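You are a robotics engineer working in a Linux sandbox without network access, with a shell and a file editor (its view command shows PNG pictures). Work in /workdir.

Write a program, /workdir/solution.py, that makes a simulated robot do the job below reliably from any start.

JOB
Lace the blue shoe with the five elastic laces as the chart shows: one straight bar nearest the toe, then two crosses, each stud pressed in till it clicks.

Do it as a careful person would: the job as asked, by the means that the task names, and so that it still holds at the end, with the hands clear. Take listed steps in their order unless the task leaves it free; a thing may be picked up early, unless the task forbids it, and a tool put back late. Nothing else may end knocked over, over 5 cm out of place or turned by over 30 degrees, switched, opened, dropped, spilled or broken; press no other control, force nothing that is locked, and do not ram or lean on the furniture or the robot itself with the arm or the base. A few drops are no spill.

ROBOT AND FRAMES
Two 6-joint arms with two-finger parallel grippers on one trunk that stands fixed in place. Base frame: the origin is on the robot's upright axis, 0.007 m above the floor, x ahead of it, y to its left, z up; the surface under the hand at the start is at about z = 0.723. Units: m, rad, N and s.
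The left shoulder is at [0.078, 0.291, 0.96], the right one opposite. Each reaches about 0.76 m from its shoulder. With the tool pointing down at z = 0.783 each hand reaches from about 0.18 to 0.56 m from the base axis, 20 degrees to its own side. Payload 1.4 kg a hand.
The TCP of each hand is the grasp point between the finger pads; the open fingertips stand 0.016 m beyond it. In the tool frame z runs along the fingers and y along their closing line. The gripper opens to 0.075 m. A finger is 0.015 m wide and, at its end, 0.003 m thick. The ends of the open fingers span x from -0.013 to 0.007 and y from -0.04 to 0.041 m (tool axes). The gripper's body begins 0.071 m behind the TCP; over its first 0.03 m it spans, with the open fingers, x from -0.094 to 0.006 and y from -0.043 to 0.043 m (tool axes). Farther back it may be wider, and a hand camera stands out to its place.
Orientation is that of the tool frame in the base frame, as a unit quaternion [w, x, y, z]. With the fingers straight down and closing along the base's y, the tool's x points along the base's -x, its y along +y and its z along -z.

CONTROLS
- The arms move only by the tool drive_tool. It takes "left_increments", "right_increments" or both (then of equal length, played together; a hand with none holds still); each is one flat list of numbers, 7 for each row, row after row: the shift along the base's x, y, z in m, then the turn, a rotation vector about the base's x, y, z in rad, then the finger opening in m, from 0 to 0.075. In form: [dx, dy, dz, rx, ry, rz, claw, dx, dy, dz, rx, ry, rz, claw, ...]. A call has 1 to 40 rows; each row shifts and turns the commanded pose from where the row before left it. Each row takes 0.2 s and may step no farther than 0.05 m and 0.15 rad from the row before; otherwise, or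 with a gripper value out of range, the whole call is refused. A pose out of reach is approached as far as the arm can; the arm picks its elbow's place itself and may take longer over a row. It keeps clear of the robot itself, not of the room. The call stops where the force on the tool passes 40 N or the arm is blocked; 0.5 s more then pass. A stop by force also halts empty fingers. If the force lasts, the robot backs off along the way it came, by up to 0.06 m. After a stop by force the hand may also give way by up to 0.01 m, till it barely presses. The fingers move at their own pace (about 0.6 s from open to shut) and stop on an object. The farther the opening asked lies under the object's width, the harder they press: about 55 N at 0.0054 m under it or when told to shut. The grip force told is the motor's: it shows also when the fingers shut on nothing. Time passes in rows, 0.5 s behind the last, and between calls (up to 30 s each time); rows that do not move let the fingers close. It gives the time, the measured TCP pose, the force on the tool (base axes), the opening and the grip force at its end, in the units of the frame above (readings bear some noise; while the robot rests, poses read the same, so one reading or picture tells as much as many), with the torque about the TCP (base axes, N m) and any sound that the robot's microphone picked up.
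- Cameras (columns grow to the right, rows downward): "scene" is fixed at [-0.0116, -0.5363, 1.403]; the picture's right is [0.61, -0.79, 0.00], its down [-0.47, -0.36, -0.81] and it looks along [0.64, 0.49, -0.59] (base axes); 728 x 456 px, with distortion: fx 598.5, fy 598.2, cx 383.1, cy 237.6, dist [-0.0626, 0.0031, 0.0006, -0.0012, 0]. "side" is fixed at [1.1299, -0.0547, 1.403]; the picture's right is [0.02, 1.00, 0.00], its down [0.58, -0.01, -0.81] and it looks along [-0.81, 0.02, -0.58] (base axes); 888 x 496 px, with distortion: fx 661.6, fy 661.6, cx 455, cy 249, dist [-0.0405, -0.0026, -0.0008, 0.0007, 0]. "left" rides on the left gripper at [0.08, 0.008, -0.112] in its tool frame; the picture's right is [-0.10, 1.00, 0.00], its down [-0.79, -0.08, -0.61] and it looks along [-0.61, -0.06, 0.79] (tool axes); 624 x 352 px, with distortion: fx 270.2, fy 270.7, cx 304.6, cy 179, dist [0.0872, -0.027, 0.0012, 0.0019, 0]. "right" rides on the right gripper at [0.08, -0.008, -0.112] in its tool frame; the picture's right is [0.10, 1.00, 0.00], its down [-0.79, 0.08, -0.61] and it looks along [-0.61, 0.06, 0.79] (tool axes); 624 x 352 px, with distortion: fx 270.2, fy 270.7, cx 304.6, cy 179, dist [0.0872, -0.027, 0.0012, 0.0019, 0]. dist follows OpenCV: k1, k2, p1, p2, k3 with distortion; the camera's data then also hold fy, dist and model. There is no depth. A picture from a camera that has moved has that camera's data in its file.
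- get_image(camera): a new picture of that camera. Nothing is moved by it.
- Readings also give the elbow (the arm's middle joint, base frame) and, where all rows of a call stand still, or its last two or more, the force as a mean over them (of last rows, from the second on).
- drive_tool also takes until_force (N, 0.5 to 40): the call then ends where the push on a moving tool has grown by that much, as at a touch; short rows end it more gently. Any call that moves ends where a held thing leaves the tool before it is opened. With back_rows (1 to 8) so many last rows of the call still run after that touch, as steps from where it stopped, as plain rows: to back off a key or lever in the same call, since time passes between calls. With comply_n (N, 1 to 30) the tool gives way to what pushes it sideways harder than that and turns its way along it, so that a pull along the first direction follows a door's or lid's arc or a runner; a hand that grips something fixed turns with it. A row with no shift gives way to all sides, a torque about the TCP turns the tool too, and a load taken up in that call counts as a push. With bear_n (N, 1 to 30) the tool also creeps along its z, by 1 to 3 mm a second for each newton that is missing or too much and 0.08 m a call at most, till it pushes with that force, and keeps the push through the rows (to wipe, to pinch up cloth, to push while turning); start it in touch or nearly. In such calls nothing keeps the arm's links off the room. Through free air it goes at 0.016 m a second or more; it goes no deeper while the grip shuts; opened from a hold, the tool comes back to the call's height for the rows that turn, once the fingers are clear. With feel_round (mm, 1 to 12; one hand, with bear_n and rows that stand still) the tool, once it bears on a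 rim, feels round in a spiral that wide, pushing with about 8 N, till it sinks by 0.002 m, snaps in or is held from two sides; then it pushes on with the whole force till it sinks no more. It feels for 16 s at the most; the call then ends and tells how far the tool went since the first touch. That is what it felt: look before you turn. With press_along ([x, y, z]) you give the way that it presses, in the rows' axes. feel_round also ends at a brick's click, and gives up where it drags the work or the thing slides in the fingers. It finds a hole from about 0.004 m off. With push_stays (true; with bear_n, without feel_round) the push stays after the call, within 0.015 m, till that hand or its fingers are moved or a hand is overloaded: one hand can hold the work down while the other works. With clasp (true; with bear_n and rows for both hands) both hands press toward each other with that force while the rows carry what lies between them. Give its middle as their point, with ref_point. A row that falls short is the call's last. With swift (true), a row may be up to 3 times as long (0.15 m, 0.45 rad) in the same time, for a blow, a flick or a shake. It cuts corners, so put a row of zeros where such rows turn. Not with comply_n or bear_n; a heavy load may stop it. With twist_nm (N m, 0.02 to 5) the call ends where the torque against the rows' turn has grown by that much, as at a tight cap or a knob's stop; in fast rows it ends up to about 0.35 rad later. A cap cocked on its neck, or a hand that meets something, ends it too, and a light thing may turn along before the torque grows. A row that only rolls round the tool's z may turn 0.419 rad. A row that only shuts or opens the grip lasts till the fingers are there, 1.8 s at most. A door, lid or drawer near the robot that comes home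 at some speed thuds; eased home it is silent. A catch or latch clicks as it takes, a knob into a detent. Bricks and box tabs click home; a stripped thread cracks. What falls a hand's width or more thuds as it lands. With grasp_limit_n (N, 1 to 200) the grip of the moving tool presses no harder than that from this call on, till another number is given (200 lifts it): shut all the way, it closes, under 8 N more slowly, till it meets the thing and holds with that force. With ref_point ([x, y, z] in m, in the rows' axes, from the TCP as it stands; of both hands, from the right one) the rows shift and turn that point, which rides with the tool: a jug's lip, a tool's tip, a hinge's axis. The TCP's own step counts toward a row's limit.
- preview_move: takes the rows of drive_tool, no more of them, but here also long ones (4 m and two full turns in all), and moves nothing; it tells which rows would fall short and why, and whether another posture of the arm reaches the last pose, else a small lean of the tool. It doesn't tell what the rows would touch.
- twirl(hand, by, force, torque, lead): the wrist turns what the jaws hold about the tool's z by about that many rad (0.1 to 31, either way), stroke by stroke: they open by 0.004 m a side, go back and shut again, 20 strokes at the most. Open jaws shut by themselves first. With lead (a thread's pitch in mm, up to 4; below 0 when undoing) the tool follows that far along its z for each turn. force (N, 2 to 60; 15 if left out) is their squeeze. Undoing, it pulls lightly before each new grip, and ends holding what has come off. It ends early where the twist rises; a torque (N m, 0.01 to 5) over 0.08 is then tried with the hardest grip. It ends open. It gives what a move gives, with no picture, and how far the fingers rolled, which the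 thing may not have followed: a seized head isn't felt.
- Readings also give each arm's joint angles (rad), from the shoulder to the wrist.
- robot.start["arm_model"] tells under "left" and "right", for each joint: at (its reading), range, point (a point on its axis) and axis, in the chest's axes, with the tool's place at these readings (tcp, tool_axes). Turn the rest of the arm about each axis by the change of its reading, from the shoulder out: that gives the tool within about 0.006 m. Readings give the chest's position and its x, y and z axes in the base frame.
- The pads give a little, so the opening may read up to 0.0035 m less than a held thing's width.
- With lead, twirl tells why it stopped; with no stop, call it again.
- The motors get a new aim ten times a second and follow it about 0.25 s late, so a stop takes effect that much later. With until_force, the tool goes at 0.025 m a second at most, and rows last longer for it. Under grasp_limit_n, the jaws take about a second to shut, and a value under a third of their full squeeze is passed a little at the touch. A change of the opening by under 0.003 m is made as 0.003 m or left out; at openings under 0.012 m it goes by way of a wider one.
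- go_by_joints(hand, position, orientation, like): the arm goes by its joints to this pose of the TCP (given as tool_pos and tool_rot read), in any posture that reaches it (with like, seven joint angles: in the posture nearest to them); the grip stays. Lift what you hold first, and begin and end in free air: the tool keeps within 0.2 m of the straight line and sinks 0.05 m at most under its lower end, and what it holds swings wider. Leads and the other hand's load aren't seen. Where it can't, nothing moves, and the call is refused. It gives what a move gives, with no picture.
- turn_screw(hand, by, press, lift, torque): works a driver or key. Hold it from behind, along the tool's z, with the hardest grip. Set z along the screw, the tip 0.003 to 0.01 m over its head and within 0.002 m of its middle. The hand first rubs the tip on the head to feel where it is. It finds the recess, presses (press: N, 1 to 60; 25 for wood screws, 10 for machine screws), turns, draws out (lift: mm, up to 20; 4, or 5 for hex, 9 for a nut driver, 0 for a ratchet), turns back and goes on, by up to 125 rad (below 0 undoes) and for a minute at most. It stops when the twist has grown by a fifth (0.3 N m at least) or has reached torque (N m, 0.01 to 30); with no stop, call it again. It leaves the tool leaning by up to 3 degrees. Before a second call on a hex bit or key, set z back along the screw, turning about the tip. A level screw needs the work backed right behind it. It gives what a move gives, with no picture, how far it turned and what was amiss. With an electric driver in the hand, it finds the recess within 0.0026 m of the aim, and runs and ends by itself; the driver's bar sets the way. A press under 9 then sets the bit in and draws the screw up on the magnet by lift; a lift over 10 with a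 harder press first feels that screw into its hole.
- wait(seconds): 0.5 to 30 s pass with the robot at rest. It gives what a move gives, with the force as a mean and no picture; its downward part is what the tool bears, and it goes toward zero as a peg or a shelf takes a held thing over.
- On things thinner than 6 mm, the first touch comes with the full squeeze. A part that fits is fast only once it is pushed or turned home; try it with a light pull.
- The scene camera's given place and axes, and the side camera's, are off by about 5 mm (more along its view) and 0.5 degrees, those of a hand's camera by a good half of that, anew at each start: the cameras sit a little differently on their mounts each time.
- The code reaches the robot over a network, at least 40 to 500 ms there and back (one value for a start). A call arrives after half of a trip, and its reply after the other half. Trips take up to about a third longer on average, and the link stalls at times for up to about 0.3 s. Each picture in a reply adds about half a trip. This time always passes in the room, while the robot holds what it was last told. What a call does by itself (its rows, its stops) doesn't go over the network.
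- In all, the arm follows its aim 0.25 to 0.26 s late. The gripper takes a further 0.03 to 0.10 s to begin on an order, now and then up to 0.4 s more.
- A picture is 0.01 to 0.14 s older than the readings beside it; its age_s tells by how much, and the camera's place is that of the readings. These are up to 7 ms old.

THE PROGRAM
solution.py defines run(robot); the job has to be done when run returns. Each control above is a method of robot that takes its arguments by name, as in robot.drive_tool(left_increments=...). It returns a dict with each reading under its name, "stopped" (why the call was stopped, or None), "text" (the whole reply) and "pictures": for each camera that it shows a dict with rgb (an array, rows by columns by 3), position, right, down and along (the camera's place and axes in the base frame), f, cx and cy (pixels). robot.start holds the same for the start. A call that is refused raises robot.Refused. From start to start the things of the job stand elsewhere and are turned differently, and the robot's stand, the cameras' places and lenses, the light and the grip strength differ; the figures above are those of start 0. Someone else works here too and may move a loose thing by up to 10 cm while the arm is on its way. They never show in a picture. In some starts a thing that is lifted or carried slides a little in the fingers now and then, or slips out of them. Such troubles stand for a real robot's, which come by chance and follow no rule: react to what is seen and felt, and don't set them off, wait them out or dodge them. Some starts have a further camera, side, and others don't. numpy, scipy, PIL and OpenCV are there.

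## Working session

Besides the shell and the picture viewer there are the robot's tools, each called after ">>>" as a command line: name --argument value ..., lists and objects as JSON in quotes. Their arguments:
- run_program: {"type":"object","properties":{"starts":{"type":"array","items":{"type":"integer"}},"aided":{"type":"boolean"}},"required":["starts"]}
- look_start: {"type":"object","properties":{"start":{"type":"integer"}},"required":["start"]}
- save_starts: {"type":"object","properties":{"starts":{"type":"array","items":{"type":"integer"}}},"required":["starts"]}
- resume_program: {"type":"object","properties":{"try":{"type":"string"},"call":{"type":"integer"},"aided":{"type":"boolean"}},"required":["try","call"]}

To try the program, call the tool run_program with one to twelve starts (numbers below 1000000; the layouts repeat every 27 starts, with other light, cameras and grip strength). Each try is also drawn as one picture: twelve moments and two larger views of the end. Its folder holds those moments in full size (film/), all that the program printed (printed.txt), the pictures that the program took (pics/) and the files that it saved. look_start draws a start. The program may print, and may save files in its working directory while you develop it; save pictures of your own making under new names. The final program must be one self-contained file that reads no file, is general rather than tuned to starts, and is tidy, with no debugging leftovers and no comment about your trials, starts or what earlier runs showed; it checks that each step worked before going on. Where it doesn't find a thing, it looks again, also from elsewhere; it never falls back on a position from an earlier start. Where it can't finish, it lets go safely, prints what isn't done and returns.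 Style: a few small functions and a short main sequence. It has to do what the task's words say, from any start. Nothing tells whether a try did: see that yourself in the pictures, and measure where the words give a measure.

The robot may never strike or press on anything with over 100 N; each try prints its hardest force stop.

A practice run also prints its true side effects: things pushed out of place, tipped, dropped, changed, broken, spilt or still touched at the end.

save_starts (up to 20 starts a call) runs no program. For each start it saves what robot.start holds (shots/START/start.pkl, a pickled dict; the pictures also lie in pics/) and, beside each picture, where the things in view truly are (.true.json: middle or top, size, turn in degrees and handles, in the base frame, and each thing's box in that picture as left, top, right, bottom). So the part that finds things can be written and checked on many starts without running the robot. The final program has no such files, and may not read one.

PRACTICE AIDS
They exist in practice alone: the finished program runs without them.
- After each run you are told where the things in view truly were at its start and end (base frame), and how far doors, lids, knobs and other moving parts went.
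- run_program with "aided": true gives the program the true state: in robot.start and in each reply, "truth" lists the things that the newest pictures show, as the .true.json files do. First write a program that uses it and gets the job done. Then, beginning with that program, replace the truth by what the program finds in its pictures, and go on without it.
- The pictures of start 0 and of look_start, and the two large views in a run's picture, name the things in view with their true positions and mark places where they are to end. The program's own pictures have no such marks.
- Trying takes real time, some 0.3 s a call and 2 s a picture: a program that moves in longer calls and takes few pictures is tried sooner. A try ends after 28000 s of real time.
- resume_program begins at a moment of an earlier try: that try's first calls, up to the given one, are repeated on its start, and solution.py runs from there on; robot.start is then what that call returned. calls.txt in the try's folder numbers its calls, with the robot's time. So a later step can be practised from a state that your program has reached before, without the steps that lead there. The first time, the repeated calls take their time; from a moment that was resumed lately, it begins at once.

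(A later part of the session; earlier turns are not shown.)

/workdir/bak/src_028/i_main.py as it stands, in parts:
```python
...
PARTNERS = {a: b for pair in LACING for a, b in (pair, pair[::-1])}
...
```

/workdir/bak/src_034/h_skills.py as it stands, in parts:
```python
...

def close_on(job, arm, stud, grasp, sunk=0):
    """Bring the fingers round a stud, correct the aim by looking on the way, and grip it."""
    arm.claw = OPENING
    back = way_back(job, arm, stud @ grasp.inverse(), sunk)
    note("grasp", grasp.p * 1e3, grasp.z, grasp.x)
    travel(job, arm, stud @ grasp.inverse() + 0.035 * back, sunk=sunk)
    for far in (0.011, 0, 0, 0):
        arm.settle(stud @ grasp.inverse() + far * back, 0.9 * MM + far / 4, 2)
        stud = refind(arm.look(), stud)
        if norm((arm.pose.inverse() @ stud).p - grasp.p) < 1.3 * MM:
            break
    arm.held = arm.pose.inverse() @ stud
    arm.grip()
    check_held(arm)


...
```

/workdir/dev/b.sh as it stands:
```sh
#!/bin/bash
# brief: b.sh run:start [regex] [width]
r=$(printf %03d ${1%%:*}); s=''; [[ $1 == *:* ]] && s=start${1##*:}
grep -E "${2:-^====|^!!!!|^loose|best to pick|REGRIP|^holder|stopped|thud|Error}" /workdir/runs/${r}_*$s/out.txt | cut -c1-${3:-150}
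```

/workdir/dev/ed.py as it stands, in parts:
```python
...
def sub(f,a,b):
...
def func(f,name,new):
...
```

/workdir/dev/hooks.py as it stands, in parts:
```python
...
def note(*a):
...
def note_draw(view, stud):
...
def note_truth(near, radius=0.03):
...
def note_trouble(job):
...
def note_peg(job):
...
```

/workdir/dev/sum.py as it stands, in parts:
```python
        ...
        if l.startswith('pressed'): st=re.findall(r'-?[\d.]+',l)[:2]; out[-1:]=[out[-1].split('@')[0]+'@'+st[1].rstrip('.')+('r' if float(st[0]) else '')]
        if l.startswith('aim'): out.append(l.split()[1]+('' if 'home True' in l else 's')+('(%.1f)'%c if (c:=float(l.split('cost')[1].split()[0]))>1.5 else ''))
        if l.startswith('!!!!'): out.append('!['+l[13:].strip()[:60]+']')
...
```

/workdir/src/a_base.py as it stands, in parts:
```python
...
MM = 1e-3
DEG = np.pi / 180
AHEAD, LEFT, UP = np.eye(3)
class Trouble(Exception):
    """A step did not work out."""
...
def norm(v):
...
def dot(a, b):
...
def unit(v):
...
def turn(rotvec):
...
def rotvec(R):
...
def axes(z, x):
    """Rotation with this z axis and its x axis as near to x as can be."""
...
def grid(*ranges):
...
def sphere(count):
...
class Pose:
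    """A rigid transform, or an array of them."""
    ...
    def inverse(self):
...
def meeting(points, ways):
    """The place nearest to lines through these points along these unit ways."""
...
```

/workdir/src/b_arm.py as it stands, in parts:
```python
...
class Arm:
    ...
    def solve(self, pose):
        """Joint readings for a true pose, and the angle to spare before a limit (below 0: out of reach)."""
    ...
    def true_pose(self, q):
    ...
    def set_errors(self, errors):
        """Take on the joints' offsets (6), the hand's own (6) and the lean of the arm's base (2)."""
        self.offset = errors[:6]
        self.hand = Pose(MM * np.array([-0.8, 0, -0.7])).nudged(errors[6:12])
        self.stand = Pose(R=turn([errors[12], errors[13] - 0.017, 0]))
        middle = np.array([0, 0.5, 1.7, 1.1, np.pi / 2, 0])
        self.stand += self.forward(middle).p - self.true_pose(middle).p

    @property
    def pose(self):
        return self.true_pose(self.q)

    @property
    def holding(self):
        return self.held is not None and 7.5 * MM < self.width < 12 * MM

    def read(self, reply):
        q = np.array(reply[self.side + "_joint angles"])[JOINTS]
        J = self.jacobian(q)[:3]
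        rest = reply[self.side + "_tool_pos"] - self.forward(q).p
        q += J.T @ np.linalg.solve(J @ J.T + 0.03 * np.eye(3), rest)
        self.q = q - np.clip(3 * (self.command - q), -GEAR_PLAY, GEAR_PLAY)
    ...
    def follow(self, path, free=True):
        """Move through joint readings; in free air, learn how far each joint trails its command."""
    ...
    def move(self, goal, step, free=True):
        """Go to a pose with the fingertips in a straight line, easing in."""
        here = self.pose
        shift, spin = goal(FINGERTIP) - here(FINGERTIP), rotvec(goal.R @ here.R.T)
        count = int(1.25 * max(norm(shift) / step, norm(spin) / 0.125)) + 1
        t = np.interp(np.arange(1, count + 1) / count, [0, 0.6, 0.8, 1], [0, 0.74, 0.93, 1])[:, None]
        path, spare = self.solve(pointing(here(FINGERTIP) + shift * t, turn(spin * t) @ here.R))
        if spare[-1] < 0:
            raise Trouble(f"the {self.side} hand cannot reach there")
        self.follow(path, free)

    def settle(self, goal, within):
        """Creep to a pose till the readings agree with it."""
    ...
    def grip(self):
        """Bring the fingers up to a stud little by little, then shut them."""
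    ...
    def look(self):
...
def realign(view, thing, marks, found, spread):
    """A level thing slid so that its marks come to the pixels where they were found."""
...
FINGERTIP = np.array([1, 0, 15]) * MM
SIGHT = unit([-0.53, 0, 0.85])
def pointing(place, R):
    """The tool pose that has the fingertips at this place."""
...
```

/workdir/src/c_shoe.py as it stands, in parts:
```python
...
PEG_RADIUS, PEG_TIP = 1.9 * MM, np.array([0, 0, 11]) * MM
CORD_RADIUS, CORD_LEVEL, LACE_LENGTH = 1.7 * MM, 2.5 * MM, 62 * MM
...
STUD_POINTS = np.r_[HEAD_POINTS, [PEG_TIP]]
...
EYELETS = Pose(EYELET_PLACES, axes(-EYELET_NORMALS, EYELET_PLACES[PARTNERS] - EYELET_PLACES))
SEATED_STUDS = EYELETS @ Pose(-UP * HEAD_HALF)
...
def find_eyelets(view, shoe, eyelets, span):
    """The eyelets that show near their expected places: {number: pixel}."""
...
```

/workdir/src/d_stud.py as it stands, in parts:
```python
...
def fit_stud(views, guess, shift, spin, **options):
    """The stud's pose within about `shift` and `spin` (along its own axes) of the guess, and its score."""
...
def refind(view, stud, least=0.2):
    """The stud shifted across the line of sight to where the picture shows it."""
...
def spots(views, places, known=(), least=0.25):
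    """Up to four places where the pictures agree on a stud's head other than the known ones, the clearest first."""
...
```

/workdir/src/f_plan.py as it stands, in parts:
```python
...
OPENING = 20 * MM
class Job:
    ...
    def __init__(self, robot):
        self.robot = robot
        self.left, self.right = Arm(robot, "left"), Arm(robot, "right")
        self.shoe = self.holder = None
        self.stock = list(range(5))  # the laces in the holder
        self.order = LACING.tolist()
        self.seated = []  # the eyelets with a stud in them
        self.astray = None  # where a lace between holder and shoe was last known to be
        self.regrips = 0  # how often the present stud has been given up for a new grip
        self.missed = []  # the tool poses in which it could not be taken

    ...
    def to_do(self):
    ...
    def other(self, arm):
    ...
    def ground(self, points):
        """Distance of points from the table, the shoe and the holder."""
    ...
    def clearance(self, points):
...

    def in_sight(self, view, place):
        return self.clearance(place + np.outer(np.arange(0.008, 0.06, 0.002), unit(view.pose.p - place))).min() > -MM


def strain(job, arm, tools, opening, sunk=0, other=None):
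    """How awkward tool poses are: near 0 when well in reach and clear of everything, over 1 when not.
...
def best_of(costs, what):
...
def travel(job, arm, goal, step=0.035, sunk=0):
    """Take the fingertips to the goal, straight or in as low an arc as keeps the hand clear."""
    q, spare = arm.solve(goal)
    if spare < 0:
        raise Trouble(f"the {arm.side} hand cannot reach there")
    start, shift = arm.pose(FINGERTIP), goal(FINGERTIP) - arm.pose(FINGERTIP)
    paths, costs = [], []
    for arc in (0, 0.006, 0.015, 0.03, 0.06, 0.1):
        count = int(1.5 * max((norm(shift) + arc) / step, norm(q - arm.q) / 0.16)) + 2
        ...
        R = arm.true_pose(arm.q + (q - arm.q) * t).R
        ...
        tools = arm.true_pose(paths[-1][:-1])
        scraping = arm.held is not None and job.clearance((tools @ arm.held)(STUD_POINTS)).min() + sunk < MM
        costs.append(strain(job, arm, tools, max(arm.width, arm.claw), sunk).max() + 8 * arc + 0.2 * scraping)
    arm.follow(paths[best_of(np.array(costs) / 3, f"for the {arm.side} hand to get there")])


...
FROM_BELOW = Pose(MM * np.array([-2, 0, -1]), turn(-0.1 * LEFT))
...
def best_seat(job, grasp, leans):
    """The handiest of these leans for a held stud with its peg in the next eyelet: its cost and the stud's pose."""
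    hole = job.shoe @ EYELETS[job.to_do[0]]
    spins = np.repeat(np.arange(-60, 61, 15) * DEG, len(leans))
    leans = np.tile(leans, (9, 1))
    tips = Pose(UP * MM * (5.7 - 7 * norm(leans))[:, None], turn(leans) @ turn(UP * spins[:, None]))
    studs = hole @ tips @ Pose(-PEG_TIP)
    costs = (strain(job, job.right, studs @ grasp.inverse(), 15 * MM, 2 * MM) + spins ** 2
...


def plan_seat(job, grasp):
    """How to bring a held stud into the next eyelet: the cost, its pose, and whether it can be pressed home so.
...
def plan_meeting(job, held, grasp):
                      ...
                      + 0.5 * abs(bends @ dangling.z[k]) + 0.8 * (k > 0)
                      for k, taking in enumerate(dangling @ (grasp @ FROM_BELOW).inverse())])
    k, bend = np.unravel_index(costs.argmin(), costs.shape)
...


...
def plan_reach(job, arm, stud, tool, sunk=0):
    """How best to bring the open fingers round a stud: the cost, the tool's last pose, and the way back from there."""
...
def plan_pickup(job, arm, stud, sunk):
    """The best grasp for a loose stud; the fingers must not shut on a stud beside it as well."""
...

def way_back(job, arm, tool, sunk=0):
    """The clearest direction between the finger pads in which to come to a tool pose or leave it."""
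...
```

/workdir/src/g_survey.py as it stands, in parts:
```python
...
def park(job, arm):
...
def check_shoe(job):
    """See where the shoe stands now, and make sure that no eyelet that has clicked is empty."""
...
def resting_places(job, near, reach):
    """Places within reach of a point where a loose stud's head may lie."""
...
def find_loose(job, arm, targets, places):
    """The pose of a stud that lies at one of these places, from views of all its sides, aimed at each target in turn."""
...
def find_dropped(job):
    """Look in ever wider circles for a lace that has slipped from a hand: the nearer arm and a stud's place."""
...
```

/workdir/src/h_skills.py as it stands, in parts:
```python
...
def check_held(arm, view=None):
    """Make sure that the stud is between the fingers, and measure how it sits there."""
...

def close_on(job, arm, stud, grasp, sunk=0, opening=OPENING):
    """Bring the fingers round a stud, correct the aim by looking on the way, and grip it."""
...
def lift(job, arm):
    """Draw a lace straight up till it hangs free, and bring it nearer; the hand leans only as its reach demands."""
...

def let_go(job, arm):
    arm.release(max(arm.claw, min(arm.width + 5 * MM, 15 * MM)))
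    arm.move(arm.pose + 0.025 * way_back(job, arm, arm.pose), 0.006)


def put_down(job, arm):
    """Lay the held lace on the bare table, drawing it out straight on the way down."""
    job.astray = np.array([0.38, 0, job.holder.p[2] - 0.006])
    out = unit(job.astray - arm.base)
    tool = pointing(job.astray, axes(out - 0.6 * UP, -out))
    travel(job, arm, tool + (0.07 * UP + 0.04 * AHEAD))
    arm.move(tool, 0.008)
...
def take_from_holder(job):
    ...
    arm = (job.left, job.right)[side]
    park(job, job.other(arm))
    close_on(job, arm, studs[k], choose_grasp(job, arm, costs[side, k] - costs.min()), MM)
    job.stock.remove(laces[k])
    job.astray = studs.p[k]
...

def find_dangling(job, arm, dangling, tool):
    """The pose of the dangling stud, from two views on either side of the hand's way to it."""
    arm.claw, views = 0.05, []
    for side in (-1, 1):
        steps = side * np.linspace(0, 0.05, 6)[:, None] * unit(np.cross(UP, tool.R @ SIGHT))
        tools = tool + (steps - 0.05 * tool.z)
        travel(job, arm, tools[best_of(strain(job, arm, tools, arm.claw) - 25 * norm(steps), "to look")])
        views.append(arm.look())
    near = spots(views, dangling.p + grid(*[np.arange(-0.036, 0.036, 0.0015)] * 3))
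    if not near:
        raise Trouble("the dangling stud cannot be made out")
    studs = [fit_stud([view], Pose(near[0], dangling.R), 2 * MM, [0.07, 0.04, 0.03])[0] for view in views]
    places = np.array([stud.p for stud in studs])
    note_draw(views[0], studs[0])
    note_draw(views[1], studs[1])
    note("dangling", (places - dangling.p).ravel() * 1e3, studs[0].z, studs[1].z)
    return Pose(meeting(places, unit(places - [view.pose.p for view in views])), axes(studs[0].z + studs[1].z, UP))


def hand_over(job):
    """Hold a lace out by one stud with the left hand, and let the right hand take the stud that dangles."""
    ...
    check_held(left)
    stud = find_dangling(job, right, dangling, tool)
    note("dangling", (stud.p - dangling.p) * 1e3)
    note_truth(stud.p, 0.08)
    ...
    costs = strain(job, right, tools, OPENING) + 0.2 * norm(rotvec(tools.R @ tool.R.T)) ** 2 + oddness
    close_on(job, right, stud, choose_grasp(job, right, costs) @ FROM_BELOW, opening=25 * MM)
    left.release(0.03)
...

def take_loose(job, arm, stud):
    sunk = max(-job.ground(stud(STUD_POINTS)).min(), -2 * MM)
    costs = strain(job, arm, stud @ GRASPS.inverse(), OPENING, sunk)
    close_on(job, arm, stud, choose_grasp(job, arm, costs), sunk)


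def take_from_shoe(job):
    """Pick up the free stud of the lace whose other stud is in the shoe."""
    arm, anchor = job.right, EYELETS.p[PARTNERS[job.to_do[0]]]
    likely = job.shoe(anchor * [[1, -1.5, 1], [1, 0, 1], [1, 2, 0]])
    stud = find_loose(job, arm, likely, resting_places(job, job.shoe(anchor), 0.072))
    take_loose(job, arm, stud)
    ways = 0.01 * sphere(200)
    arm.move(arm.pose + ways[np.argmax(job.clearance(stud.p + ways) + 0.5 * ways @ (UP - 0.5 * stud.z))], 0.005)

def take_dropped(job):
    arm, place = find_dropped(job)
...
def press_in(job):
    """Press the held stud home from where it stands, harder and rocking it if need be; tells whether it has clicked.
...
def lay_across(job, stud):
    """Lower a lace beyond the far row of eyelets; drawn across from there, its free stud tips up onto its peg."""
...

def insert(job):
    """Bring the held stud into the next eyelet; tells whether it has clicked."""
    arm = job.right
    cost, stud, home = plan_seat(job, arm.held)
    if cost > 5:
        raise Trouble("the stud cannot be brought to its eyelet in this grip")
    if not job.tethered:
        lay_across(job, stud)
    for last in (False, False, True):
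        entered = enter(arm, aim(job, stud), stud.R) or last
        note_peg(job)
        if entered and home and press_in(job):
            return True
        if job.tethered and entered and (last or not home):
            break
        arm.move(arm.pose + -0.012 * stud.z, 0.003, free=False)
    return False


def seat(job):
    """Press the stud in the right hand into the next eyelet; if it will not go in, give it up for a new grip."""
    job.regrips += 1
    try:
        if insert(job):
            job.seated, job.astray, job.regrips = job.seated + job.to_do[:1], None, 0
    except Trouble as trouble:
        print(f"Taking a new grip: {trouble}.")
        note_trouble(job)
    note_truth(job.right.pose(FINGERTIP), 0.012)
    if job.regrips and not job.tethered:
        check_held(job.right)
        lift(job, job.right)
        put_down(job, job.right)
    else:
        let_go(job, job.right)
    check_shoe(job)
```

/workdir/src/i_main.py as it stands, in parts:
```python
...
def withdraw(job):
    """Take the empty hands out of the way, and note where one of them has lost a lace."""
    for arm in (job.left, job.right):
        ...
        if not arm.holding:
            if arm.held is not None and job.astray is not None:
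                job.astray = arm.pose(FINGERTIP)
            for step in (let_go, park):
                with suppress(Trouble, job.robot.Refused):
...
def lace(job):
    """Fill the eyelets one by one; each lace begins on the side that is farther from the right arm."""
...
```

```bash
cd /workdir && cat > /tmp/e1.py <<'E'
exec(open('/workdir/dev/ed.py').read())
func('f_plan.py','all_grasps','''
def all_grasps():
    """Ways to hold a stud, as its pose in the tool frame; the fingertips keep off its cord and its underside."""
    spin, tilt, shallow, ahead = grid(np.arange(0, 360, 15) * DEG, np.r_[-90:95:5, 110:270:20] * DEG, [0, 1], [0, 1]).T
    R, slant = turn(-LEFT * tilt[:, None]) @ turn(UP * spin[:, None]), abs(np.sin(tilt))
    over_cord = abs(np.sin(spin)) > 0.55
    depth = np.where(over_cord, 0.3 - 1.5 * slant ** 2, 2 - 3.2 * slant) - shallow * (1.3 + 2 * slant)
    shift = np.outer(1 - 3 * slant ** 4, UP) + np.outer(2.5 * ahead, AHEAD) - depth[:, None] * R[..., 2]
    return Pose(FINGERTIP + MM * shift, R)
''')
func('f_plan.py','flimsiness','''
def flimsiness(grasp):
    """How much of a stud's head the fingers leave uncovered: 0 for a full grip, about 1 for a shallow one."""
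    out = (grasp.p - FINGERTIP) / MM
    return np.maximum(dot(out, grasp.z) - 0.7, 0) / 1.5 + np.maximum(out[..., 0], 0) / 1.5
''')
E
cp src/f_plan.py /tmp/f_plan_a.py; timeout 280 python dev/pick.py "[41,34]" > /tmp/p0.txt & sleep 3; python /tmp/e1.py; timeout 550 python dev/pick.py "[41,34]" > /tmp/p1.txt; wait; paste -d'\n' /tmp/p0.txt /tmp/p1.txt | grep -E "^(41:40:443|34:2:509|34:31:598|34:34:671|34:34:631|34:36:487|34:36:521|41:33:546|34:37:283|34:36:269)"; for f in /tmp/p0.txt /tmp/p1.txt; do grep -c True $f; done
```

```text
41:33:546 e 9 phi -120 th -45 reach 0.66 aside 2 [ 0.3 -0.  -0.9] pinch 4.0 seat 1.66 False near 11.7 1.4s
41:33:546 e 9 phi -75 th -40 reach 0.40 aside 2 [-0.  0. -1.] pinch 3.5 seat 1.11 False near 11.7 2.7s
41:40:443 e 3 phi 45 th 75 reach 1.24 aside 0 [-0. -0. -1.] pinch -0.0 seat 2.74 False near 7.2 0.3s
41:40:443 e 3 phi 45 th 70 reach 0.59 aside 0 [ 0. -0. -1.] pinch 2.2 seat 2.57 False near 7.2 0.9s
34:2:509 e 3 phi 60 th 75 reach 0.46 aside 0 [ 0.  0. -1.] pinch 0.4 seat 2.20 False near 8.1 0.5s
34:2:509 e 3 phi 45 th 60 reach 0.63 aside 0 [ 0. -0. -1.] pinch 2.2 seat 1.63 False near 8.1 0.8s
34:31:598 e 9 phi 45 th -20 reach 1.98 aside -2 [-0.  0. -1.] pinch 1.8 seat 0.59 True near 7.8 0.7s
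34:31:598 e 9 phi 45 th -20 reach 1.19 aside -2 [-0.  0. -1.] pinch 4.0 seat 0.98 True near 7.8 1.4s
34:34:631 e 4 phi -150 th 60 reach 0.45 aside 0 [-0. -0. -1.] pinch 0.9 seat 2.80 False near 6.7 1.0s
34:34:631 e 4 phi -165 th 50 reach 0.18 aside 0 [-0.  0. -1.] pinch 2.0 seat 2.57 False near 6.7 2.5s
34:34:671 e 4 phi 60 th 65 reach 2.13 aside -2 [ 0. -0. -1.] pinch 1.6 seat 2.72 False near 6.6 1.1s
34:34:671 e 4 phi 45 th 40 reach 0.49 aside -2 [ 0. -0. -1.] pinch 2.0 seat 2.01 False near 6.6 2.0s
34:36:269 e 2 phi 75 th -30 reach 0.46 aside 0 [ 0. -0. -1.] pinch 2.9 seat 0.74 True near 9.9 2.7s
34:36:269 e 2 phi 105 th -30 reach 0.88 aside -2 [ 0.9  0.  -0.5] pinch 3.7 seat 0.74 True near 9.9 5.7s
34:36:487 e 4 phi 75 th -50 reach 1.28 aside -2 [ 0.  0. -1.] pinch 2.0 seat 1.18 False near 8.5 0.6s
34:36:487 e 4 phi 90 th -50 reach 0.69 aside -2 [ 0. -0. -1.] pinch 2.9 seat 1.23 False near 8.5 1.3s
34:36:521 e 4 phi 105 th -75 reach 1.52 aside -2 [-0. -0. -1.] pinch 1.9 seat 1.93 False near 9.8 0.4s
34:36:521 e 4 phi 120 th -85 reach 0.45 aside 0 [ 0.  0. -1.] pinch 3.4 seat 2.61 False near 9.8 0.9s
34:37:283 e 7 phi 15 th 30 reach 0.59 aside 0 [-0.9 -0.  -0.5] pinch 3.8 seat 0.84 True near 8.0 1.3s
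34:37:283 e 7 phi 15 th 30 reach 0.59 aside 0 [-0.9 -0.  -0.5] pinch 3.8 seat 0.84 True near 8.0 2.9s
52
50
```

```bash
cd /workdir && cat > /tmp/e1.py <<'E'
exec(open('/workdir/dev/ed.py').read())
sub('f_plan.py',"np.maximum(out[..., 0], 0) / 1.5","np.maximum(out[..., 0] - 1, 0) / 1.5")
sub('b_arm.py',"norm(spin) / 0.125)) + 1","norm(spin) / min(20 * step, 0.125))) + 1")
sub('f_plan.py','''    @property
    def tethered(self):''','''    @property
    def hole(self):
        return self.shoe @ EYELETS[self.to_do[0]]

    @property
    def tethered(self):''')
sub('f_plan.py','''    def in_sight(self''','''    def in_hole(self, stud):
        """Whether a stud stands so squarely in the next eyelet that it may be stuck there."""
        stud = self.hole.inverse() @ stud
        return stud.z[2] > 0.88 and norm(stud(0.8 * PEG_TIP)[:2]) < 3.5 * MM and stud(PEG_TIP)[2] > -2 * MM

    def tugs(self, studs):
        """Whether the present lace would pull at the shoe with its free stud in any of these poses."""
        anchor = self.shoe(SEATED_STUDS.p[PARTNERS[self.to_do[0]]])
        return self.tethered and norm(studs.p - anchor).max() > LACE_LENGTH + 3 * MM

    def in_sight(self''')
sub('f_plan.py','''        scraping = arm.held is not None and job.clearance((tools @ arm.held)(STUD_POINTS)).min() + sunk < MM
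        costs.append(strain(job, arm, tools, max(arm.width, arm.claw), sunk).max() + 8 * arc + 0.2 * scraping)
''','''        costs.append(strain(job, arm, tools, max(arm.width, arm.claw), sunk).max() + 8 * arc)
        if arm.held is not None:
            studs = tools @ arm.held
            costs[-1] += 0.2 * (job.clearance(studs(STUD_POINTS)).min() + sunk < MM) + 150 * arc * job.tugs(studs)
''')
sub('f_plan.py','''    hole = job.shoe @ EYELETS[job.to_do[0]]
    spins''','''    spins''')
sub('f_plan.py',"studs = hole @ tips","studs = job.hole @ tips")
func('f_plan.py','way_back','''
def way_back(job, arm):
    """The clearest direction between the finger pads in which the hand can leave its place."""
    tool, angles = arm.pose, np.arange(-60, 61, 15) * DEG
    ways = turn(tool.y * angles[:, None]) @ -tool.z
    costs = sum(strain(job, arm, tool + far * ways, max(arm.claw, arm.width)) for far in (0.005, 0.015, 0.035))
    return ways[np.argmin(costs + 0.02 * angles ** 2)]
''')
sub('h_skills.py',"way_back(job, arm, arm.pose)","way_back(job, arm)")
func('h_skills.py','close_on','''
def close_on(job, arm, stud, grasp, sunk=0):
    """Bring the open fingers round a stud, correct the aim by looking on the way, and grip it."""
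    _, tool, back = plan_reach(job, arm, stud, stud @ grasp.inverse(), sunk)
    around = stud.inverse() @ tool
    note("grasp", grasp.p * 1e3, grasp.z, grasp.x, "reach", _, around.inverse().p[1] * 1e3, back @ tool.R)
    travel(job, arm, tool + 0.035 * back, sunk=sunk)
    for far, within in ((0.013, 3 * MM), (0.005, 1.8 * MM)):
        arm.settle(stud @ around + far * back, within)
        stud = refind(arm.look(), stud)
    arm.settle(stud @ around, 0.9 * MM)
    arm.held = arm.pose.inverse() @ stud
    arm.grip()
    check_held(arm)
''')
sub('h_skills.py','''def let_go(job, arm):
''','''def let_go(job, arm):
    if arm.held is not None and job.astray is not None:
        job.astray = arm.pose(FINGERTIP)
''')
sub('h_skills.py','''    job.astray = np.array([0.38, 0, job.holder.p[2] - 0.006])
    out = unit(job.astray - arm.base)
    tool = pointing(job.astray, axes(out - 0.6 * UP, -out))
''','''    place = np.array([0.38, 0, job.holder.p[2] - 0.006])
    out = unit(place - arm.base)
    tool = pointing(place, axes(out - 0.6 * UP, -out))
''')
sub('i_main.py','''            if arm.held is not None and job.astray is not None:
                job.astray = arm.pose(FINGERTIP)
''','')
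sub('i_main.py',"Take the empty hands out of the way, and note where one of them has lost a lace.","Take the empty hands out of the way.")
sub('h_skills.py','''    park(job, job.other(arm))
    close_on(job, arm, studs[k]''','''    park(job, job.other(arm))
    arm.claw = OPENING
    close_on(job, arm, studs[k]''')
func('h_skills.py','find_dangling','''
def find_dangling(job, arm, dangling, tool):
    """The pose of the dangling stud, from two views between which no joint moves but the last."""
    rolls = np.outer(np.linspace(-0.8, 0.8, 17), np.eye(6)[5])
    tools = arm.true_pose(arm.solve(tool + -0.04 * tool.z)[0] + rolls)
    costs = strain(job, arm, tools, arm.claw) + rolls[:, 5] ** 2
    travel(job, arm, tools[best_of(costs[:9] + costs[8:], "to look")])
    views = [arm.look()]
    arm.follow(arm.q + rolls[9:])
    views.append(arm.look())
    near = spots(views, dangling.p + grid(*[np.arange(-0.036, 0.036, 0.0015)] * 3))
    if not near:
        raise Trouble("the dangling stud cannot be made out")
    studs = [fit_stud([view], Pose(near[0], dangling.R), 2 * MM, [0.07, 0.04, 0.03])[0] for view in views]
    places = np.array([stud.p for stud in studs])
    note_draw(views[0], studs[0])
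    note_draw(views[1], studs[1])
    note("dangling", (places - dangling.p).ravel() * 1e3, studs[0].z, studs[1].z)
    return Pose(meeting(places, unit(places - [view.pose.p for view in views])), axes(studs[0].z + studs[1].z, UP))
''')
sub('h_skills.py','''    stud = find_dangling(job, right, dangling, tool)
''','''    right.claw = OPENING + 5 * MM
    stud = find_dangling(job, right, dangling, tool)
''')
sub('h_skills.py'," @ FROM_BELOW, opening=25 * MM)"," @ FROM_BELOW)")
func('h_skills.py','take_loose','''
def take_loose(job, arm, stud):
    """Grip a stud where it lies and ease it clear; one that may be stuck in the eyelet stays there."""
    sunk, arm.claw = max(-job.ground(stud(STUD_POINTS)).min(), -2 * MM), OPENING
    grasp = plan_pickup(job, arm, stud, sunk)
    job.missed.append(stud @ grasp.inverse())
    close_on(job, arm, stud, grasp, sunk)
    job.missed, job.stuck = [], job.in_hole(stud)
    if not job.stuck:
        ways = 0.01 * sphere(200)
        arm.move(arm.pose + ways[np.argmax(job.clearance(stud.p + ways) + 0.5 * ways @ (UP - 0.5 * stud.z))], 0.005)
''')
func('h_skills.py','take_from_shoe','''
def take_from_shoe(job):
    """Pick up the free stud of the lace whose other stud is in the shoe."""
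    anchor = EYELETS.p[PARTNERS[job.to_do[0]]]
    likely = job.shoe(anchor * [[1, -1.5, 1], [1, 0, 1], [1, 2, 0]])
    take_loose(job, job.right, find_loose(job, job.right, likely, resting_places(job, job.shoe(anchor), 0.072)))
''')
func('h_skills.py','take_dropped','''
def take_astray(job):
    """Pick up a lace that is neither in the holder nor fast in the shoe, if possible by a stud at the next eyelet."""
    arm, place = job.right, job.hole(-0.7 * PEG_TIP)
    try:
        stud = find_loose(job, arm, [place, place] if job.regrips else [], resting_places(job, place, 0.015))
    except Trouble:
        arm, place = find_dropped(job)
        stud = find_loose(job, arm, [place, place], resting_places(job, place, 0.03))
    take_loose(job, arm, stud)
    if not job.stuck:
        lift(job, arm)
''')
sub('i_main.py',"take_dropped","take_astray")
sub('f_plan.py','''        self.missed = []''','''        self.stuck = False  # whether its peg has been set into the eyelet; drawing it out would lift the shoe
        self.missed = []''')
func('h_skills.py','aim','''
def hover(job, stud):
    """Hold the stud short of this pose, where it leaves its eyelet in sight."""
    tool = stud @ job.right.held.inverse() + -0.015 * stud.z
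    aside = tool.R @ np.cross(SIGHT, LEFT)
    travel(job, job.right, tool + np.clip(0.0135 + 0.02 * stud.z @ aside, 0, 0.013) * aside, 0.008, 2 * MM)


def aim(job, stud):
    """Look at the held stud and the eyelets; gives the tool pose that has the peg's tip at the mouth of the next."""
    arm = job.right
    view = arm.look()
    check_held(arm, view)
    found = find_eyelets(view, job.shoe, job.to_do, 10)
    shoe = realign(view, job.shoe, EYELETS.p, found, [2 * MM, 2 * MM, MM, 0.005])
    note("aim", job.to_do[0], sorted(found), (shoe.p - job.shoe.p) * 1e3, "cost", *np.insert(np.array(plan_seat(job, arm.held)[::2], object), 1, "home"), "turn", rotvec(job.hole.R.T @ stud.R) / DEG, "stuck" * int(job.stuck))
    note_peg(job)
    return Pose(shoe(EYELETS.p[job.to_do[0]]), stud.R) @ Pose(-PEG_TIP) @ arm.held.inverse()
''')
func('h_skills.py','enter','')
func('h_skills.py','insert','''
def insert(job):
    """Bring the held stud into the next eyelet; tells whether it has clicked."""
    arm = job.right
    cost, stud, home = plan_seat(job, arm.held)
    if cost > 5:
        raise Trouble("the stud cannot be brought to its eyelet in this grip")
    if not job.stuck:
        if not job.tethered:
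            lay_across(job, stud)
        hover(job, stud)
    tool = aim(job, stud)
    if not job.stuck:
        arm.settle(tool + -0.004 * job.hole.z, 1.2 * MM)
    job.stuck = True
    arm.move(tool + 0.006 * job.hole.z, 0.002, free=False)
    note("entered", (arm.pose(FINGERTIP) - tool(FINGERTIP)) @ job.hole.R * 1e3)
    note_peg(job)
    return home and press_in(job)
''')
func('h_skills.py','seat','''
def seat(job):
    """Press the stud in the right hand into the next eyelet; if it will not go in, give it up for a new grip."""
    job.regrips += 1
    try:
        if insert(job):
            job.seated, job.astray, job.regrips = job.seated + job.to_do[:1], None, 0
    except Trouble as trouble:
        print(f"Taking a new grip: {trouble}.")
        note_trouble(job)
        if job.right.holding and not job.tethered and not job.stuck:
            lift(job, job.right)
            return put_down(job, job.right)
    note_truth(job.right.pose(FINGERTIP), 0.012)
    job.stuck = False
    let_go(job, job.right)
    check_shoe(job)
''')
E
python /tmp/e1.py && dev/mk.sh && python dev/lint.py; sed -i "s/out.append(l.split()\[1\]+('' if/out.append(l.split()[1]+'!'*('stuck' in l)+('' if/" dev/sum.py
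```

```text
UNDEFINED SAVED in note_resume
unused globals ['contextlib', 'time']
```

>>> run_program --starts '[40,33,34,37,35,38]' --aided true

```text
start 40: the program ran to its end; ended at 1516 s after 664 calls; force stops 0; side effects: none; picture: runs/042_start40/film.png
truly, at the start (base frame, m): orange elastic lace middle [0.676, 0.137, 0.752]; lace stud middle [0.646, 0.145, 0.752], turned -106.0 degrees; lace stud middle [0.706, 0.128, 0.752], turned 74.0 degrees; orange elastic lace middle [0.665, 0.097, 0.752]; lace stud middle [0.635, 0.105, 0.752], turned -106.0 degrees; lace stud middle [0.694, 0.088, 0.752], turned 74.0 degrees; orange elastic lace middle [0.653, 0.056, 0.752]; lace stud middle [0.623, 0.065, 0.752], turned -106.0 degrees; lace stud middle [0.683, 0.048, 0.752], turned 74.0 degrees; orange elastic lace middle [0.641, 0.016, 0.752]; lace stud middle [0.612, 0.024, 0.752], turned -106.0 degrees; lace stud middle [0.671, 0.007, 0.752], turned 74.0 degrees; orange elastic lace middle [0.63, -0.025, 0.752]; lace stud middle [0.6, -0.016, 0.752], turned -106.0 degrees; lace stud middle [0.659, -0.033, 0.752], turned 74.0 degrees; blue shoe tongue middle [0.519, -0.367, 0.836], turned to -6.5 degrees (shut -43.0, open 0.0)
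truly, at the end (base frame, m): orange elastic lace middle [0.473, -0.358, 0.826]; lace stud middle [0.468, -0.379, 0.83], turned -13.0 degrees; lace stud middle [0.479, -0.335, 0.829], turned 167.0 degrees; orange elastic lace middle [0.498, -0.362, 0.839]; lace stud middle [0.483, -0.383, 0.838], turned -38.0 degrees; lace stud middle [0.509, -0.342, 0.846], turned 141.0 degrees; orange elastic lace middle [0.498, -0.363, 0.841]; lace stud middle [0.498, -0.386, 0.846], turned -1.0 degrees; lace stud middle [0.493, -0.338, 0.838], turned -170.0 degrees; orange elastic lace middle [0.528, -0.368, 0.855]; lace stud middle [0.514, -0.39, 0.854], turned -33.0 degrees; lace stud middle [0.541, -0.348, 0.855], turned 122.0 degrees; orange elastic lace middle [0.529, -0.371, 0.857]; lace stud middle [0.53, -0.396, 0.856], turned 19.0 degrees; lace stud middle [0.524, -0.345, 0.854], turned -175.0 degrees; blue shoe tongue middle [0.52, -0.368, 0.836], turned to -6.5 degrees (shut -43.0, open 0.0)
truly, parts that move: blue shoe tongue turns from -43 (shut) to 0 (open) degrees: -6.5 at the start, -6.6 to -6.4 on the way, -6.5 at the end
All ten studs have clicked home.

start 33: the program crashed; ended at 1682 s after 728 calls; force stops 0; side effects: blue shoe is still touched; elastic b is still touched; elastic is still touched; elastic is still touched; elastic is still touched; picture: runs/042_start33/film.png
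truly, at the start (base frame, m): orange elastic lace middle [0.601, 0.125, 0.753]; lace stud middle [0.57, 0.128, 0.753], turned -96.0 degrees; lace stud middle [0.632, 0.122, 0.753], turned 84.0 degrees; orange elastic lace middle [0.597, 0.083, 0.753]; lace stud middle [0.566, 0.087, 0.753], turned -96.0 degrees; lace stud middle [0.628, 0.08, 0.753], turned 84.0 degrees; orange elastic lace middle [0.593, 0.042, 0.753]; lace stud middle [0.562, 0.045, 0.753], turned -96.0 degrees; lace stud middle [0.623, 0.039, 0.753], turned 84.0 degrees; orange elastic lace middle [0.588, 0.0, 0.753]; lace stud middle [0.558, 0.003, 0.753], turned -96.0 degrees; lace stud middle [0.619, -0.003, 0.753], turned 84.0 degrees; orange elastic lace middle [0.584, -0.042, 0.753]; lace stud middle [0.554, -0.039, 0.753], turned -96.0 degrees; lace stud middle [0.615, -0.045, 0.753], turned 84.0 degrees; blue shoe tongue middle [0.562, -0.316, 0.837], turned to -6.5 degrees (shut -43.0, open 0.0)
truly, at the end (base frame, m): orange elastic lace middle [0.514, -0.316, 0.831]; lace stud middle [0.517, -0.294, 0.831], turned -177.0 degrees; lace stud middle [0.518, -0.339, 0.831], turned -1.0 degrees; orange elastic lace middle [0.542, -0.317, 0.841]; lace stud middle [0.533, -0.294, 0.839], turned -154.0 degrees; lace stud middle [0.549, -0.339, 0.848], turned 26.0 degrees; orange elastic lace middle [0.538, -0.315, 0.841]; lace stud middle [0.548, -0.293, 0.848], turned 135.0 degrees; lace stud middle [0.534, -0.339, 0.839], turned -23.0 degrees; orange elastic lace middle [0.571, -0.317, 0.858]; lace stud middle [0.564, -0.293, 0.856], turned -155.0 degrees; lace stud middle [0.582, -0.341, 0.858], turned 22.0 degrees; orange elastic lace middle [0.552, -0.324, 0.848]; lace stud middle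 [0.529, -0.318, 0.831], turned -5.0 degrees; lace stud middle [0.565, -0.338, 0.856], turned -18.0 degrees; blue shoe tongue middle [0.565, -0.316, 0.837], turned to -6.6 degrees (shut -43.0, open 0.0)
truly, parts that move: blue shoe tongue turns from -43 (shut) to 0 (open) degrees: -6.5 at the start, -6.7 to -6.5 on the way, -6.6 at the end
Trying again: something is in the way of the right hand.
Trying again: the right hand holds no stud.
Trying again: something is in the way of the right hand.
Trying again: something is in the way of the right hand.
Trying again: something is in the way of the right hand.
Trying again: something is in the way of the right hand.
_TROUBLES', 5): raise RuntimeError('enough')
                                                       ^^^^^^^^^^^^^^^^^^^^^^^^^^^^
RuntimeError: enough

Traceback (most recent call last):
  File "solution.py", line 1594, in run
    finally: pickle.dump(dict(log=LOG, mov=MOV, state=STATE), open('log.pkl', 'wb'))
             ~~~~~~~~~~~^^^^^^^^^^^^^^^^^^^^^^^^^^^^^^^^^^^^^^^^^^^^^^^^^^^^^^^^^^^^
_pickle.PicklingError: Can't pickle <class '<run_path>.Pose'>: import of module '<run_path>' failed

start 34: the program ran to its end; ended at 1368 s after 616 calls; force stops 0; side effects: none; picture: runs/042_start34/film.png
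truly, at the start (base frame, m): orange elastic lace middle [0.601, 0.067, 0.744]; lace stud middle [0.57, 0.071, 0.744], turned -98.0 degrees; lace stud middle [0.631, 0.062, 0.744], turned 82.0 degrees; orange elastic lace middle [0.595, 0.025, 0.744]; lace stud middle [0.564, 0.029, 0.744], turned -98.0 degrees; lace stud middle [0.625, 0.02, 0.744], turned 82.0 degrees; orange elastic lace middle [0.589, -0.017, 0.744]; lace stud middle [0.558, -0.012, 0.744], turned -98.0 degrees; lace stud middle [0.619, -0.021, 0.744], turned 82.0 degrees; orange elastic lace middle [0.583, -0.058, 0.744]; lace stud middle [0.552, -0.054, 0.744], turned -98.0 degrees; lace stud middle [0.613, -0.063, 0.744], turned 82.0 degrees; orange elastic lace middle [0.576, -0.1, 0.744]; lace stud middle [0.546, -0.095, 0.744], turned -98.0 degrees; lace stud middle [0.607, -0.104, 0.744], turned 82.0 degrees; blue shoe tongue middle [0.471, -0.345, 0.828], turned to -6.5 degrees (shut -43.0, open 0.0)
truly, at the end (base frame, m): orange elastic lace middle [0.433, -0.338, 0.821]; lace stud middle [0.423, -0.358, 0.822], turned -25.0 degrees; lace stud middle [0.432, -0.314, 0.822], turned 172.0 degrees; orange elastic lace middle [0.452, -0.34, 0.832]; lace stud middle [0.438, -0.361, 0.83], turned -37.0 degrees; lace stud middle [0.462, -0.319, 0.838], turned 145.0 degrees; orange elastic lace middle [0.455, -0.34, 0.837]; lace stud middle [0.453, -0.364, 0.839], turned -5.0 degrees; lace stud middle [0.447, -0.317, 0.83], turned -167.0 degrees; orange elastic lace middle [0.484, -0.346, 0.85]; lace stud middle [0.469, -0.367, 0.846], turned -36.0 degrees; lace stud middle [0.495, -0.324, 0.848], turned 150.0 degrees; orange elastic lace middle [0.485, -0.347, 0.853]; lace stud middle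 [0.485, -0.372, 0.848], turned -5.0 degrees; lace stud middle [0.478, -0.323, 0.846], turned -168.0 degrees; blue shoe tongue middle [0.474, -0.345, 0.828], turned to -6.5 degrees (shut -43.0, open 0.0)
truly, parts that move: blue shoe tongue turns from -43 (shut) to 0 (open) degrees: -6.5 at the start, -6.6 to -6.4 on the way, -6.5 at the end
Trying again: something is in the way of the right hand.
All ten studs have clicked home.

start 37: the program ran to its end; ended at 1461 s after 614 calls; force stops 0; side effects: none; picture: runs/042_start37/film.png
truly, at the start (base frame, m): orange elastic lace middle [0.578, 0.19, 0.743]; lace stud middle [0.548, 0.185, 0.743], turned -81.0 degrees; lace stud middle [0.609, 0.195, 0.743], turned 99.0 degrees; orange elastic lace middle [0.585, 0.148, 0.743]; lace stud middle [0.554, 0.143, 0.743], turned -81.0 degrees; lace stud middle [0.615, 0.153, 0.743], turned 99.0 degrees; orange elastic lace middle [0.592, 0.107, 0.743]; lace stud middle [0.561, 0.102, 0.743], turned -81.0 degrees; lace stud middle [0.622, 0.112, 0.743], turned 99.0 degrees; orange elastic lace middle [0.598, 0.065, 0.743]; lace stud middle [0.568, 0.061, 0.743], turned -81.0 degrees; lace stud middle [0.629, 0.07, 0.743], turned 99.0 degrees; orange elastic lace middle [0.605, 0.024, 0.743]; lace stud middle [0.574, 0.019, 0.743], turned -81.0 degrees; lace stud middle [0.636, 0.029, 0.743], turned 99.0 degrees; blue shoe tongue middle [0.514, -0.325, 0.827], turned to -6.5 degrees (shut -43.0, open 0.0)
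truly, at the end (base frame, m): orange elastic lace middle [0.46, -0.326, 0.82]; lace stud middle [0.466, -0.303, 0.821], turned -179.0 degrees; lace stud middle [0.468, -0.348, 0.821], turned -1.0 degrees; orange elastic lace middle [0.488, -0.326, 0.83]; lace stud middle [0.481, -0.302, 0.829], turned -166.0 degrees; lace stud middle [0.498, -0.347, 0.838], turned 24.0 degrees; orange elastic lace middle [0.487, -0.323, 0.832]; lace stud middle [0.497, -0.302, 0.837], turned 167.0 degrees; lace stud middle [0.483, -0.348, 0.829], turned -21.0 degrees; orange elastic lace middle [0.516, -0.326, 0.847]; lace stud middle [0.512, -0.301, 0.846], turned -176.0 degrees; lace stud middle [0.531, -0.348, 0.847], turned 24.0 degrees; orange elastic lace middle [0.517, -0.321, 0.848]; lace stud middle [0.529, -0.299, 0.847], turned 152.0 degrees; lace stud middle [0.515, -0.346, 0.845], turned -19.0 degrees; blue shoe tongue middle [0.514, -0.324, 0.827], turned to -6.7 degrees (shut -43.0, open 0.0)
truly, parts that move: blue shoe tongue turns from -43 (shut) to 0 (open) degrees: -6.5 at the start, -6.8 to -6.5 on the way, -6.7 at the end
All ten studs have clicked home.

start 35: the program ran to its end; ended at 1290 s after 568 calls; force stops 0; side effects: none; picture: runs/042_start35/film.png
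truly, at the start (base frame, m): orange elastic lace middle [0.563, 0.218, 0.737]; lace stud middle [0.532, 0.217, 0.737], turned -89.0 degrees; lace stud middle [0.594, 0.218, 0.737], turned 91.0 degrees; orange elastic lace middle [0.563, 0.176, 0.737]; lace stud middle [0.532, 0.175, 0.737], turned -89.0 degrees; lace stud middle [0.594, 0.176, 0.737], turned 91.0 degrees; orange elastic lace middle [0.564, 0.134, 0.737]; lace stud middle [0.533, 0.133, 0.737], turned -89.0 degrees; lace stud middle [0.595, 0.134, 0.737], turned 91.0 degrees; orange elastic lace middle [0.564, 0.092, 0.737]; lace stud middle [0.533, 0.091, 0.737], turned -89.0 degrees; lace stud middle [0.595, 0.092, 0.737], turned 91.0 degrees; orange elastic lace middle [0.565, 0.05, 0.737]; lace stud middle [0.534, 0.049, 0.737], turned -89.0 degrees; lace stud middle [0.596, 0.05, 0.737], turned 91.0 degrees; blue shoe tongue middle [0.53, -0.332, 0.821], turned to -6.5 degrees (shut -43.0, open 0.0)
truly, at the end (base frame, m): orange elastic lace middle [0.479, -0.341, 0.813]; lace stud middle [0.483, -0.318, 0.815], turned 167.0 degrees; lace stud middle [0.49, -0.362, 0.815], turned 9.0 degrees; orange elastic lace middle [0.514, -0.334, 0.83]; lace stud middle [0.498, -0.315, 0.823], turned -146.0 degrees; lace stud middle [0.52, -0.358, 0.832], turned 14.0 degrees; orange elastic lace middle [0.512, -0.337, 0.826]; lace stud middle [0.513, -0.312, 0.831], turned -178.0 degrees; lace stud middle [0.505, -0.36, 0.823], turned -16.0 degrees; orange elastic lace middle [0.542, -0.332, 0.843]; lace stud middle [0.528, -0.31, 0.839], turned -133.0 degrees; lace stud middle [0.553, -0.355, 0.841], turned 30.0 degrees; orange elastic lace middle [0.545, -0.331, 0.847]; lace stud middle [0.546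, -0.306, 0.84], turned -174.0 degrees; lace stud middle [0.536, -0.356, 0.84], turned -22.0 degrees; blue shoe tongue middle [0.533, -0.333, 0.821], turned to -6.5 degrees (shut -43.0, open 0.0)
truly, parts that move: blue shoe tongue turns from -43 (shut) to 0 (open) degrees: -6.5 at the start, -6.5 to -6.5 on the way, -6.5 at the end
Trying again: something is in the way of the right hand.
All ten studs have clicked home.

start 38: the program ran to its end; ended at 1306 s after 554 calls; force stops 0; side effects: none; picture: runs/042_start38/film.png
truly, at the start (base frame, m): orange elastic lace middle [0.571, 0.224, 0.752]; lace stud middle [0.54, 0.223, 0.752], turned -89.0 degrees; lace stud middle [0.602, 0.224, 0.752], turned 91.0 degrees; orange elastic lace middle [0.572, 0.182, 0.752]; lace stud middle [0.541, 0.181, 0.752], turned -89.0 degrees; lace stud middle [0.603, 0.182, 0.752], turned 91.0 degrees; orange elastic lace middle [0.572, 0.14, 0.752]; lace stud middle [0.541, 0.139, 0.752], turned -89.0 degrees; lace stud middle [0.603, 0.14, 0.752], turned 91.0 degrees; orange elastic lace middle [0.573, 0.098, 0.752]; lace stud middle [0.542, 0.097, 0.752], turned -89.0 degrees; lace stud middle [0.604, 0.098, 0.752], turned 91.0 degrees; orange elastic lace middle [0.573, 0.056, 0.752]; lace stud middle [0.542, 0.055, 0.752], turned -89.0 degrees; lace stud middle [0.604, 0.056, 0.752], turned 91.0 degrees; blue shoe tongue middle [0.537, -0.327, 0.836], turned to -6.5 degrees (shut -43.0, open 0.0)
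truly, at the end (base frame, m): orange elastic lace middle [0.482, -0.327, 0.829]; lace stud middle [0.487, -0.305, 0.83], turned -177.0 degrees; lace stud middle [0.489, -0.35, 0.83], turned -1.0 degrees; orange elastic lace middle [0.513, -0.326, 0.84]; lace stud middle [0.503, -0.304, 0.838], turned -142.0 degrees; lace stud middle [0.52, -0.349, 0.847], turned 26.0 degrees; orange elastic lace middle [0.515, -0.326, 0.842]; lace stud middle [0.518, -0.303, 0.847], turned 178.0 degrees; lace stud middle [0.505, -0.349, 0.838], turned -22.0 degrees; orange elastic lace middle [0.541, -0.327, 0.856]; lace stud middle [0.534, -0.302, 0.854], turned -156.0 degrees; lace stud middle [0.553, -0.349, 0.856], turned 24.0 degrees; orange elastic lace middle [0.537, -0.323, 0.861]; lace stud middle [0.551, -0.3, 0.856], turned 157.0 degrees; lace stud middle [0.536, -0.348, 0.854], turned -18.0 degrees; blue shoe tongue middle [0.536, -0.325, 0.836], turned to -6.5 degrees (shut -43.0, open 0.0)
truly, parts that move: blue shoe tongue turns from -43 (shut) to 0 (open) degrees: -6.5 at the start, -6.5 to -6.5 on the way, -6.5 at the end
All ten studs have clicked home.
```

```bash
cd /workdir; cp -r src bak/src_042; python dev/sum.py 42; dev/b.sh 42:33 "^====|^!!!!|^loose|^grasp|^lay|best to take|ERR" 170 | tail -52; ls runs/042_start33 runs/042_start33/pics | head -20
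```

```text
start33 0@24 5@24 2@24 6@24 1@24 ![something is in the way of the right hand settle<close_on<ta] 7s(2.1) 7@24 4@16 8s 8!@24 3@24 9s(1.8) ![the right hand holds no stud check_held<close_on<take_loose<] ![something is in the way of the right hand settle<close_on<ta] ![something is in the way of the right hand settle<close_on<ta] ![something is in the way of the right hand settle<close_on<ta] ![something is in the way of the right hand settle<close_on<ta] <Error> <Error>
start34 5@24 0@24 7@24 1@24 ![something is in the way of the right hand settle<close_on<ha] 6@24 2s(2.4) 2@24 9@16 3s 3@24 8@24 4s(1.6) 4!@16
start35 ![something is in the way of the right hand settle<close_on<ha] 0@31 5@24 2@24 6@24 1@24 7@37 4@24 8@31 3@24 9s(3.5) 9@31
start37 0@24 5@31 2@24 6@24 1@24 7s(1.9) 7@36r 7@31 4@24 8@31 3@24 9@37
start38 0@24 5@31 2@24 6@16 1@24 7s 7@24 4@24 8@31 3@31 9s(1.5) 9!@24
start40 5@24 0@24 7@24 1@24 6@31 2s(1.9) 2@24 9@24 3s(3.3) 3s(3.2) 3@24 8@24 4s(1.6) 4!@37 4!@24
   ERR true-believed [-1.68  0.2   0.17] tilt 22 vs 23
==== STATE 481 seated [0, 5, 2, 6, 1, 7, 4, 8]
   best to take hold of the stud 0.749
grasp [ 2.7   0.   17.51] [0.64 0.   0.77] [-0.77  0.    0.64] reach 0.097 0.0 [ 0. -0. -1.]
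   ERR true-believed [ 3.79 -0.01  3.04] tilt 0 vs 0
==== STATE 500 seated [0, 5, 2, 6, 1, 7, 4, 8]
   best to take hold of the stud 0.072
   ERR true-believed [2.08 1.81 2.14] tilt 8 vs 10
   best to take hold of the stud 0.12
grasp [ 1.  -2.  14.7] [-0.  -0.1  1. ] [0.  1.  0.1] reach 0.104 -0.0 [ 0. -0. -1.]
   ERR true-believed [-1.32  0.5  -0.48] tilt 103 vs 103
==== STATE 525 seated [0, 5, 2, 6, 1, 7, 4, 8]
lay [inf inf 0.3 0.4 0.5]
   ERR true-believed [-1.77  0.31  2.44] tilt 37 vs 37
==== STATE 540 seated [0, 5, 2, 6, 1, 7, 4, 8, 3]
loose [65.73 32.82 36.78] [-0.56 -0.44 -0.7 ] [ 0.25 -0.9   0.36] 0.875
   ERR true-believed [ 0.06 -1.48  0.05] tilt 51 vs 45
   best to take hold of the stud 1.63
grasp [ 3.99  0.   16.74] [0.82 0.   0.57] [-0.15 -0.97  0.21] reach 0.142 -0.0 [ 0. -0. -1.]
   ERR true-believed [0.2  1.32 0.48] tilt 49 vs 45
==== STATE 557 seated [0, 5, 2, 6, 1, 7, 4, 8, 3]
   ERR true-believed [-0.36  0.48 -0.26] tilt 30 vs 34
==== STATE 566 seated [0, 5, 2, 6, 1, 7, 4, 8, 3]
loose [62.95 30.83 35.24] [ 0.08 -0.73 -0.68] [ 0.2  -0.66  0.73] 0.775
   ERR true-believed [ 0.09 -2.11 -2.42] tilt 90 vs 47
   best to take hold of the stud 0.567
grasp [ 3.45  0.   15.79] [0.26 0.   0.97] [ 0.48 -0.87 -0.13] reach 0.086 0.0 [ 0.34 -0.   -0.94]
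!!!! TROUBLE the right hand holds no stud check_held<close_on<take_loose<take_from_shoe<advance<lace
==== STATE 597 seated [0, 5, 2, 6, 1, 7, 4, 8, 3]
loose [14.54 -1.59 14.8 ] [0.38 0.91 0.15] [ 0.81 -0.41  0.43] 1.029
   ERR true-believed [ 0.36  0.72 -0.34] tilt 99 vs 98
   best to take hold of the stud 3.101
grasp [ 2.79  0.   14.72] [-0.87  0.    0.5 ] [-0. -1. -0.] reach 0.64 -2.0 [-0. -0. -1.]
!!!! TROUBLE something is in the way of the right hand settle<close_on<take_loose<take_from_shoe<advance<lace
==== STATE 629 seated [0, 5, 2, 6, 1, 7, 4, 8, 3]
loose [15.25 -1.44 15.12] [ 0.53  0.84 -0.06] [ 0.6  -0.33  0.73] 0.979
   ERR true-believed [0.8  1.18 0.25] tilt 94 vs 87
   best to take hold of the stud 2.644
grasp [ 0.51  0.   16.74] [-0.82  0.    0.57] [-0.15 -0.97 -0.21] reach 0.288 -0.0 [-0.  0. -1.]
!!!! TROUBLE something is in the way of the right hand settle<close_on<take_loose<take_from_shoe<advance<lace
==== STATE 669 seated [0, 5, 2, 6, 1, 7, 4, 8, 3]
loose [16.12 -0.96 15.43] [ 0.58  0.82 -0.05] [ 0.42 -0.25  0.87] 0.976
   ERR true-believed [0.08 1.27 0.8 ] tilt 90 vs 87
   best to take hold of the stud 2.459
grasp [ 1.99  0.   17.84] [-0.57  0.    0.82] [-0.21 -0.97 -0.15] reach 0.719 -0.0 [ 0. -0. -1.]
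!!!! TROUBLE something is in the way of the right hand settle<close_on<take_loose<take_from_shoe<advance<lace
==== STATE 700 seated [0, 5, 2, 6, 1, 7, 4, 8, 3]
loose [17.93 -1.25 14.99] [0.46 0.85 0.25] [ 0.86 -0.5   0.1 ] 0.975
   ERR true-believed [0.63 1.19 0.25] tilt 104 vs 104
   best to take hold of the stud 4.72
grasp [-0.18  0.   13.15] [-1.    0.    0.09] [ 0.02 -0.97  0.26] reach 0.888 -0.0 [-0. -0. -1.]
!!!! TROUBLE something is in the way of the right hand settle<close_on<take_loose<take_from_shoe<advance<lace
runs/042_start33:
calls.txt
film
film.png
log.pkl
out.txt
pics
printed.txt
solution.py

runs/042_start33/pics:
000_left.json
000_left.png
000_right.json
000_right.png
000_scene.json
000_scene.png
000_side.json
000_side.png
009_left.json
```

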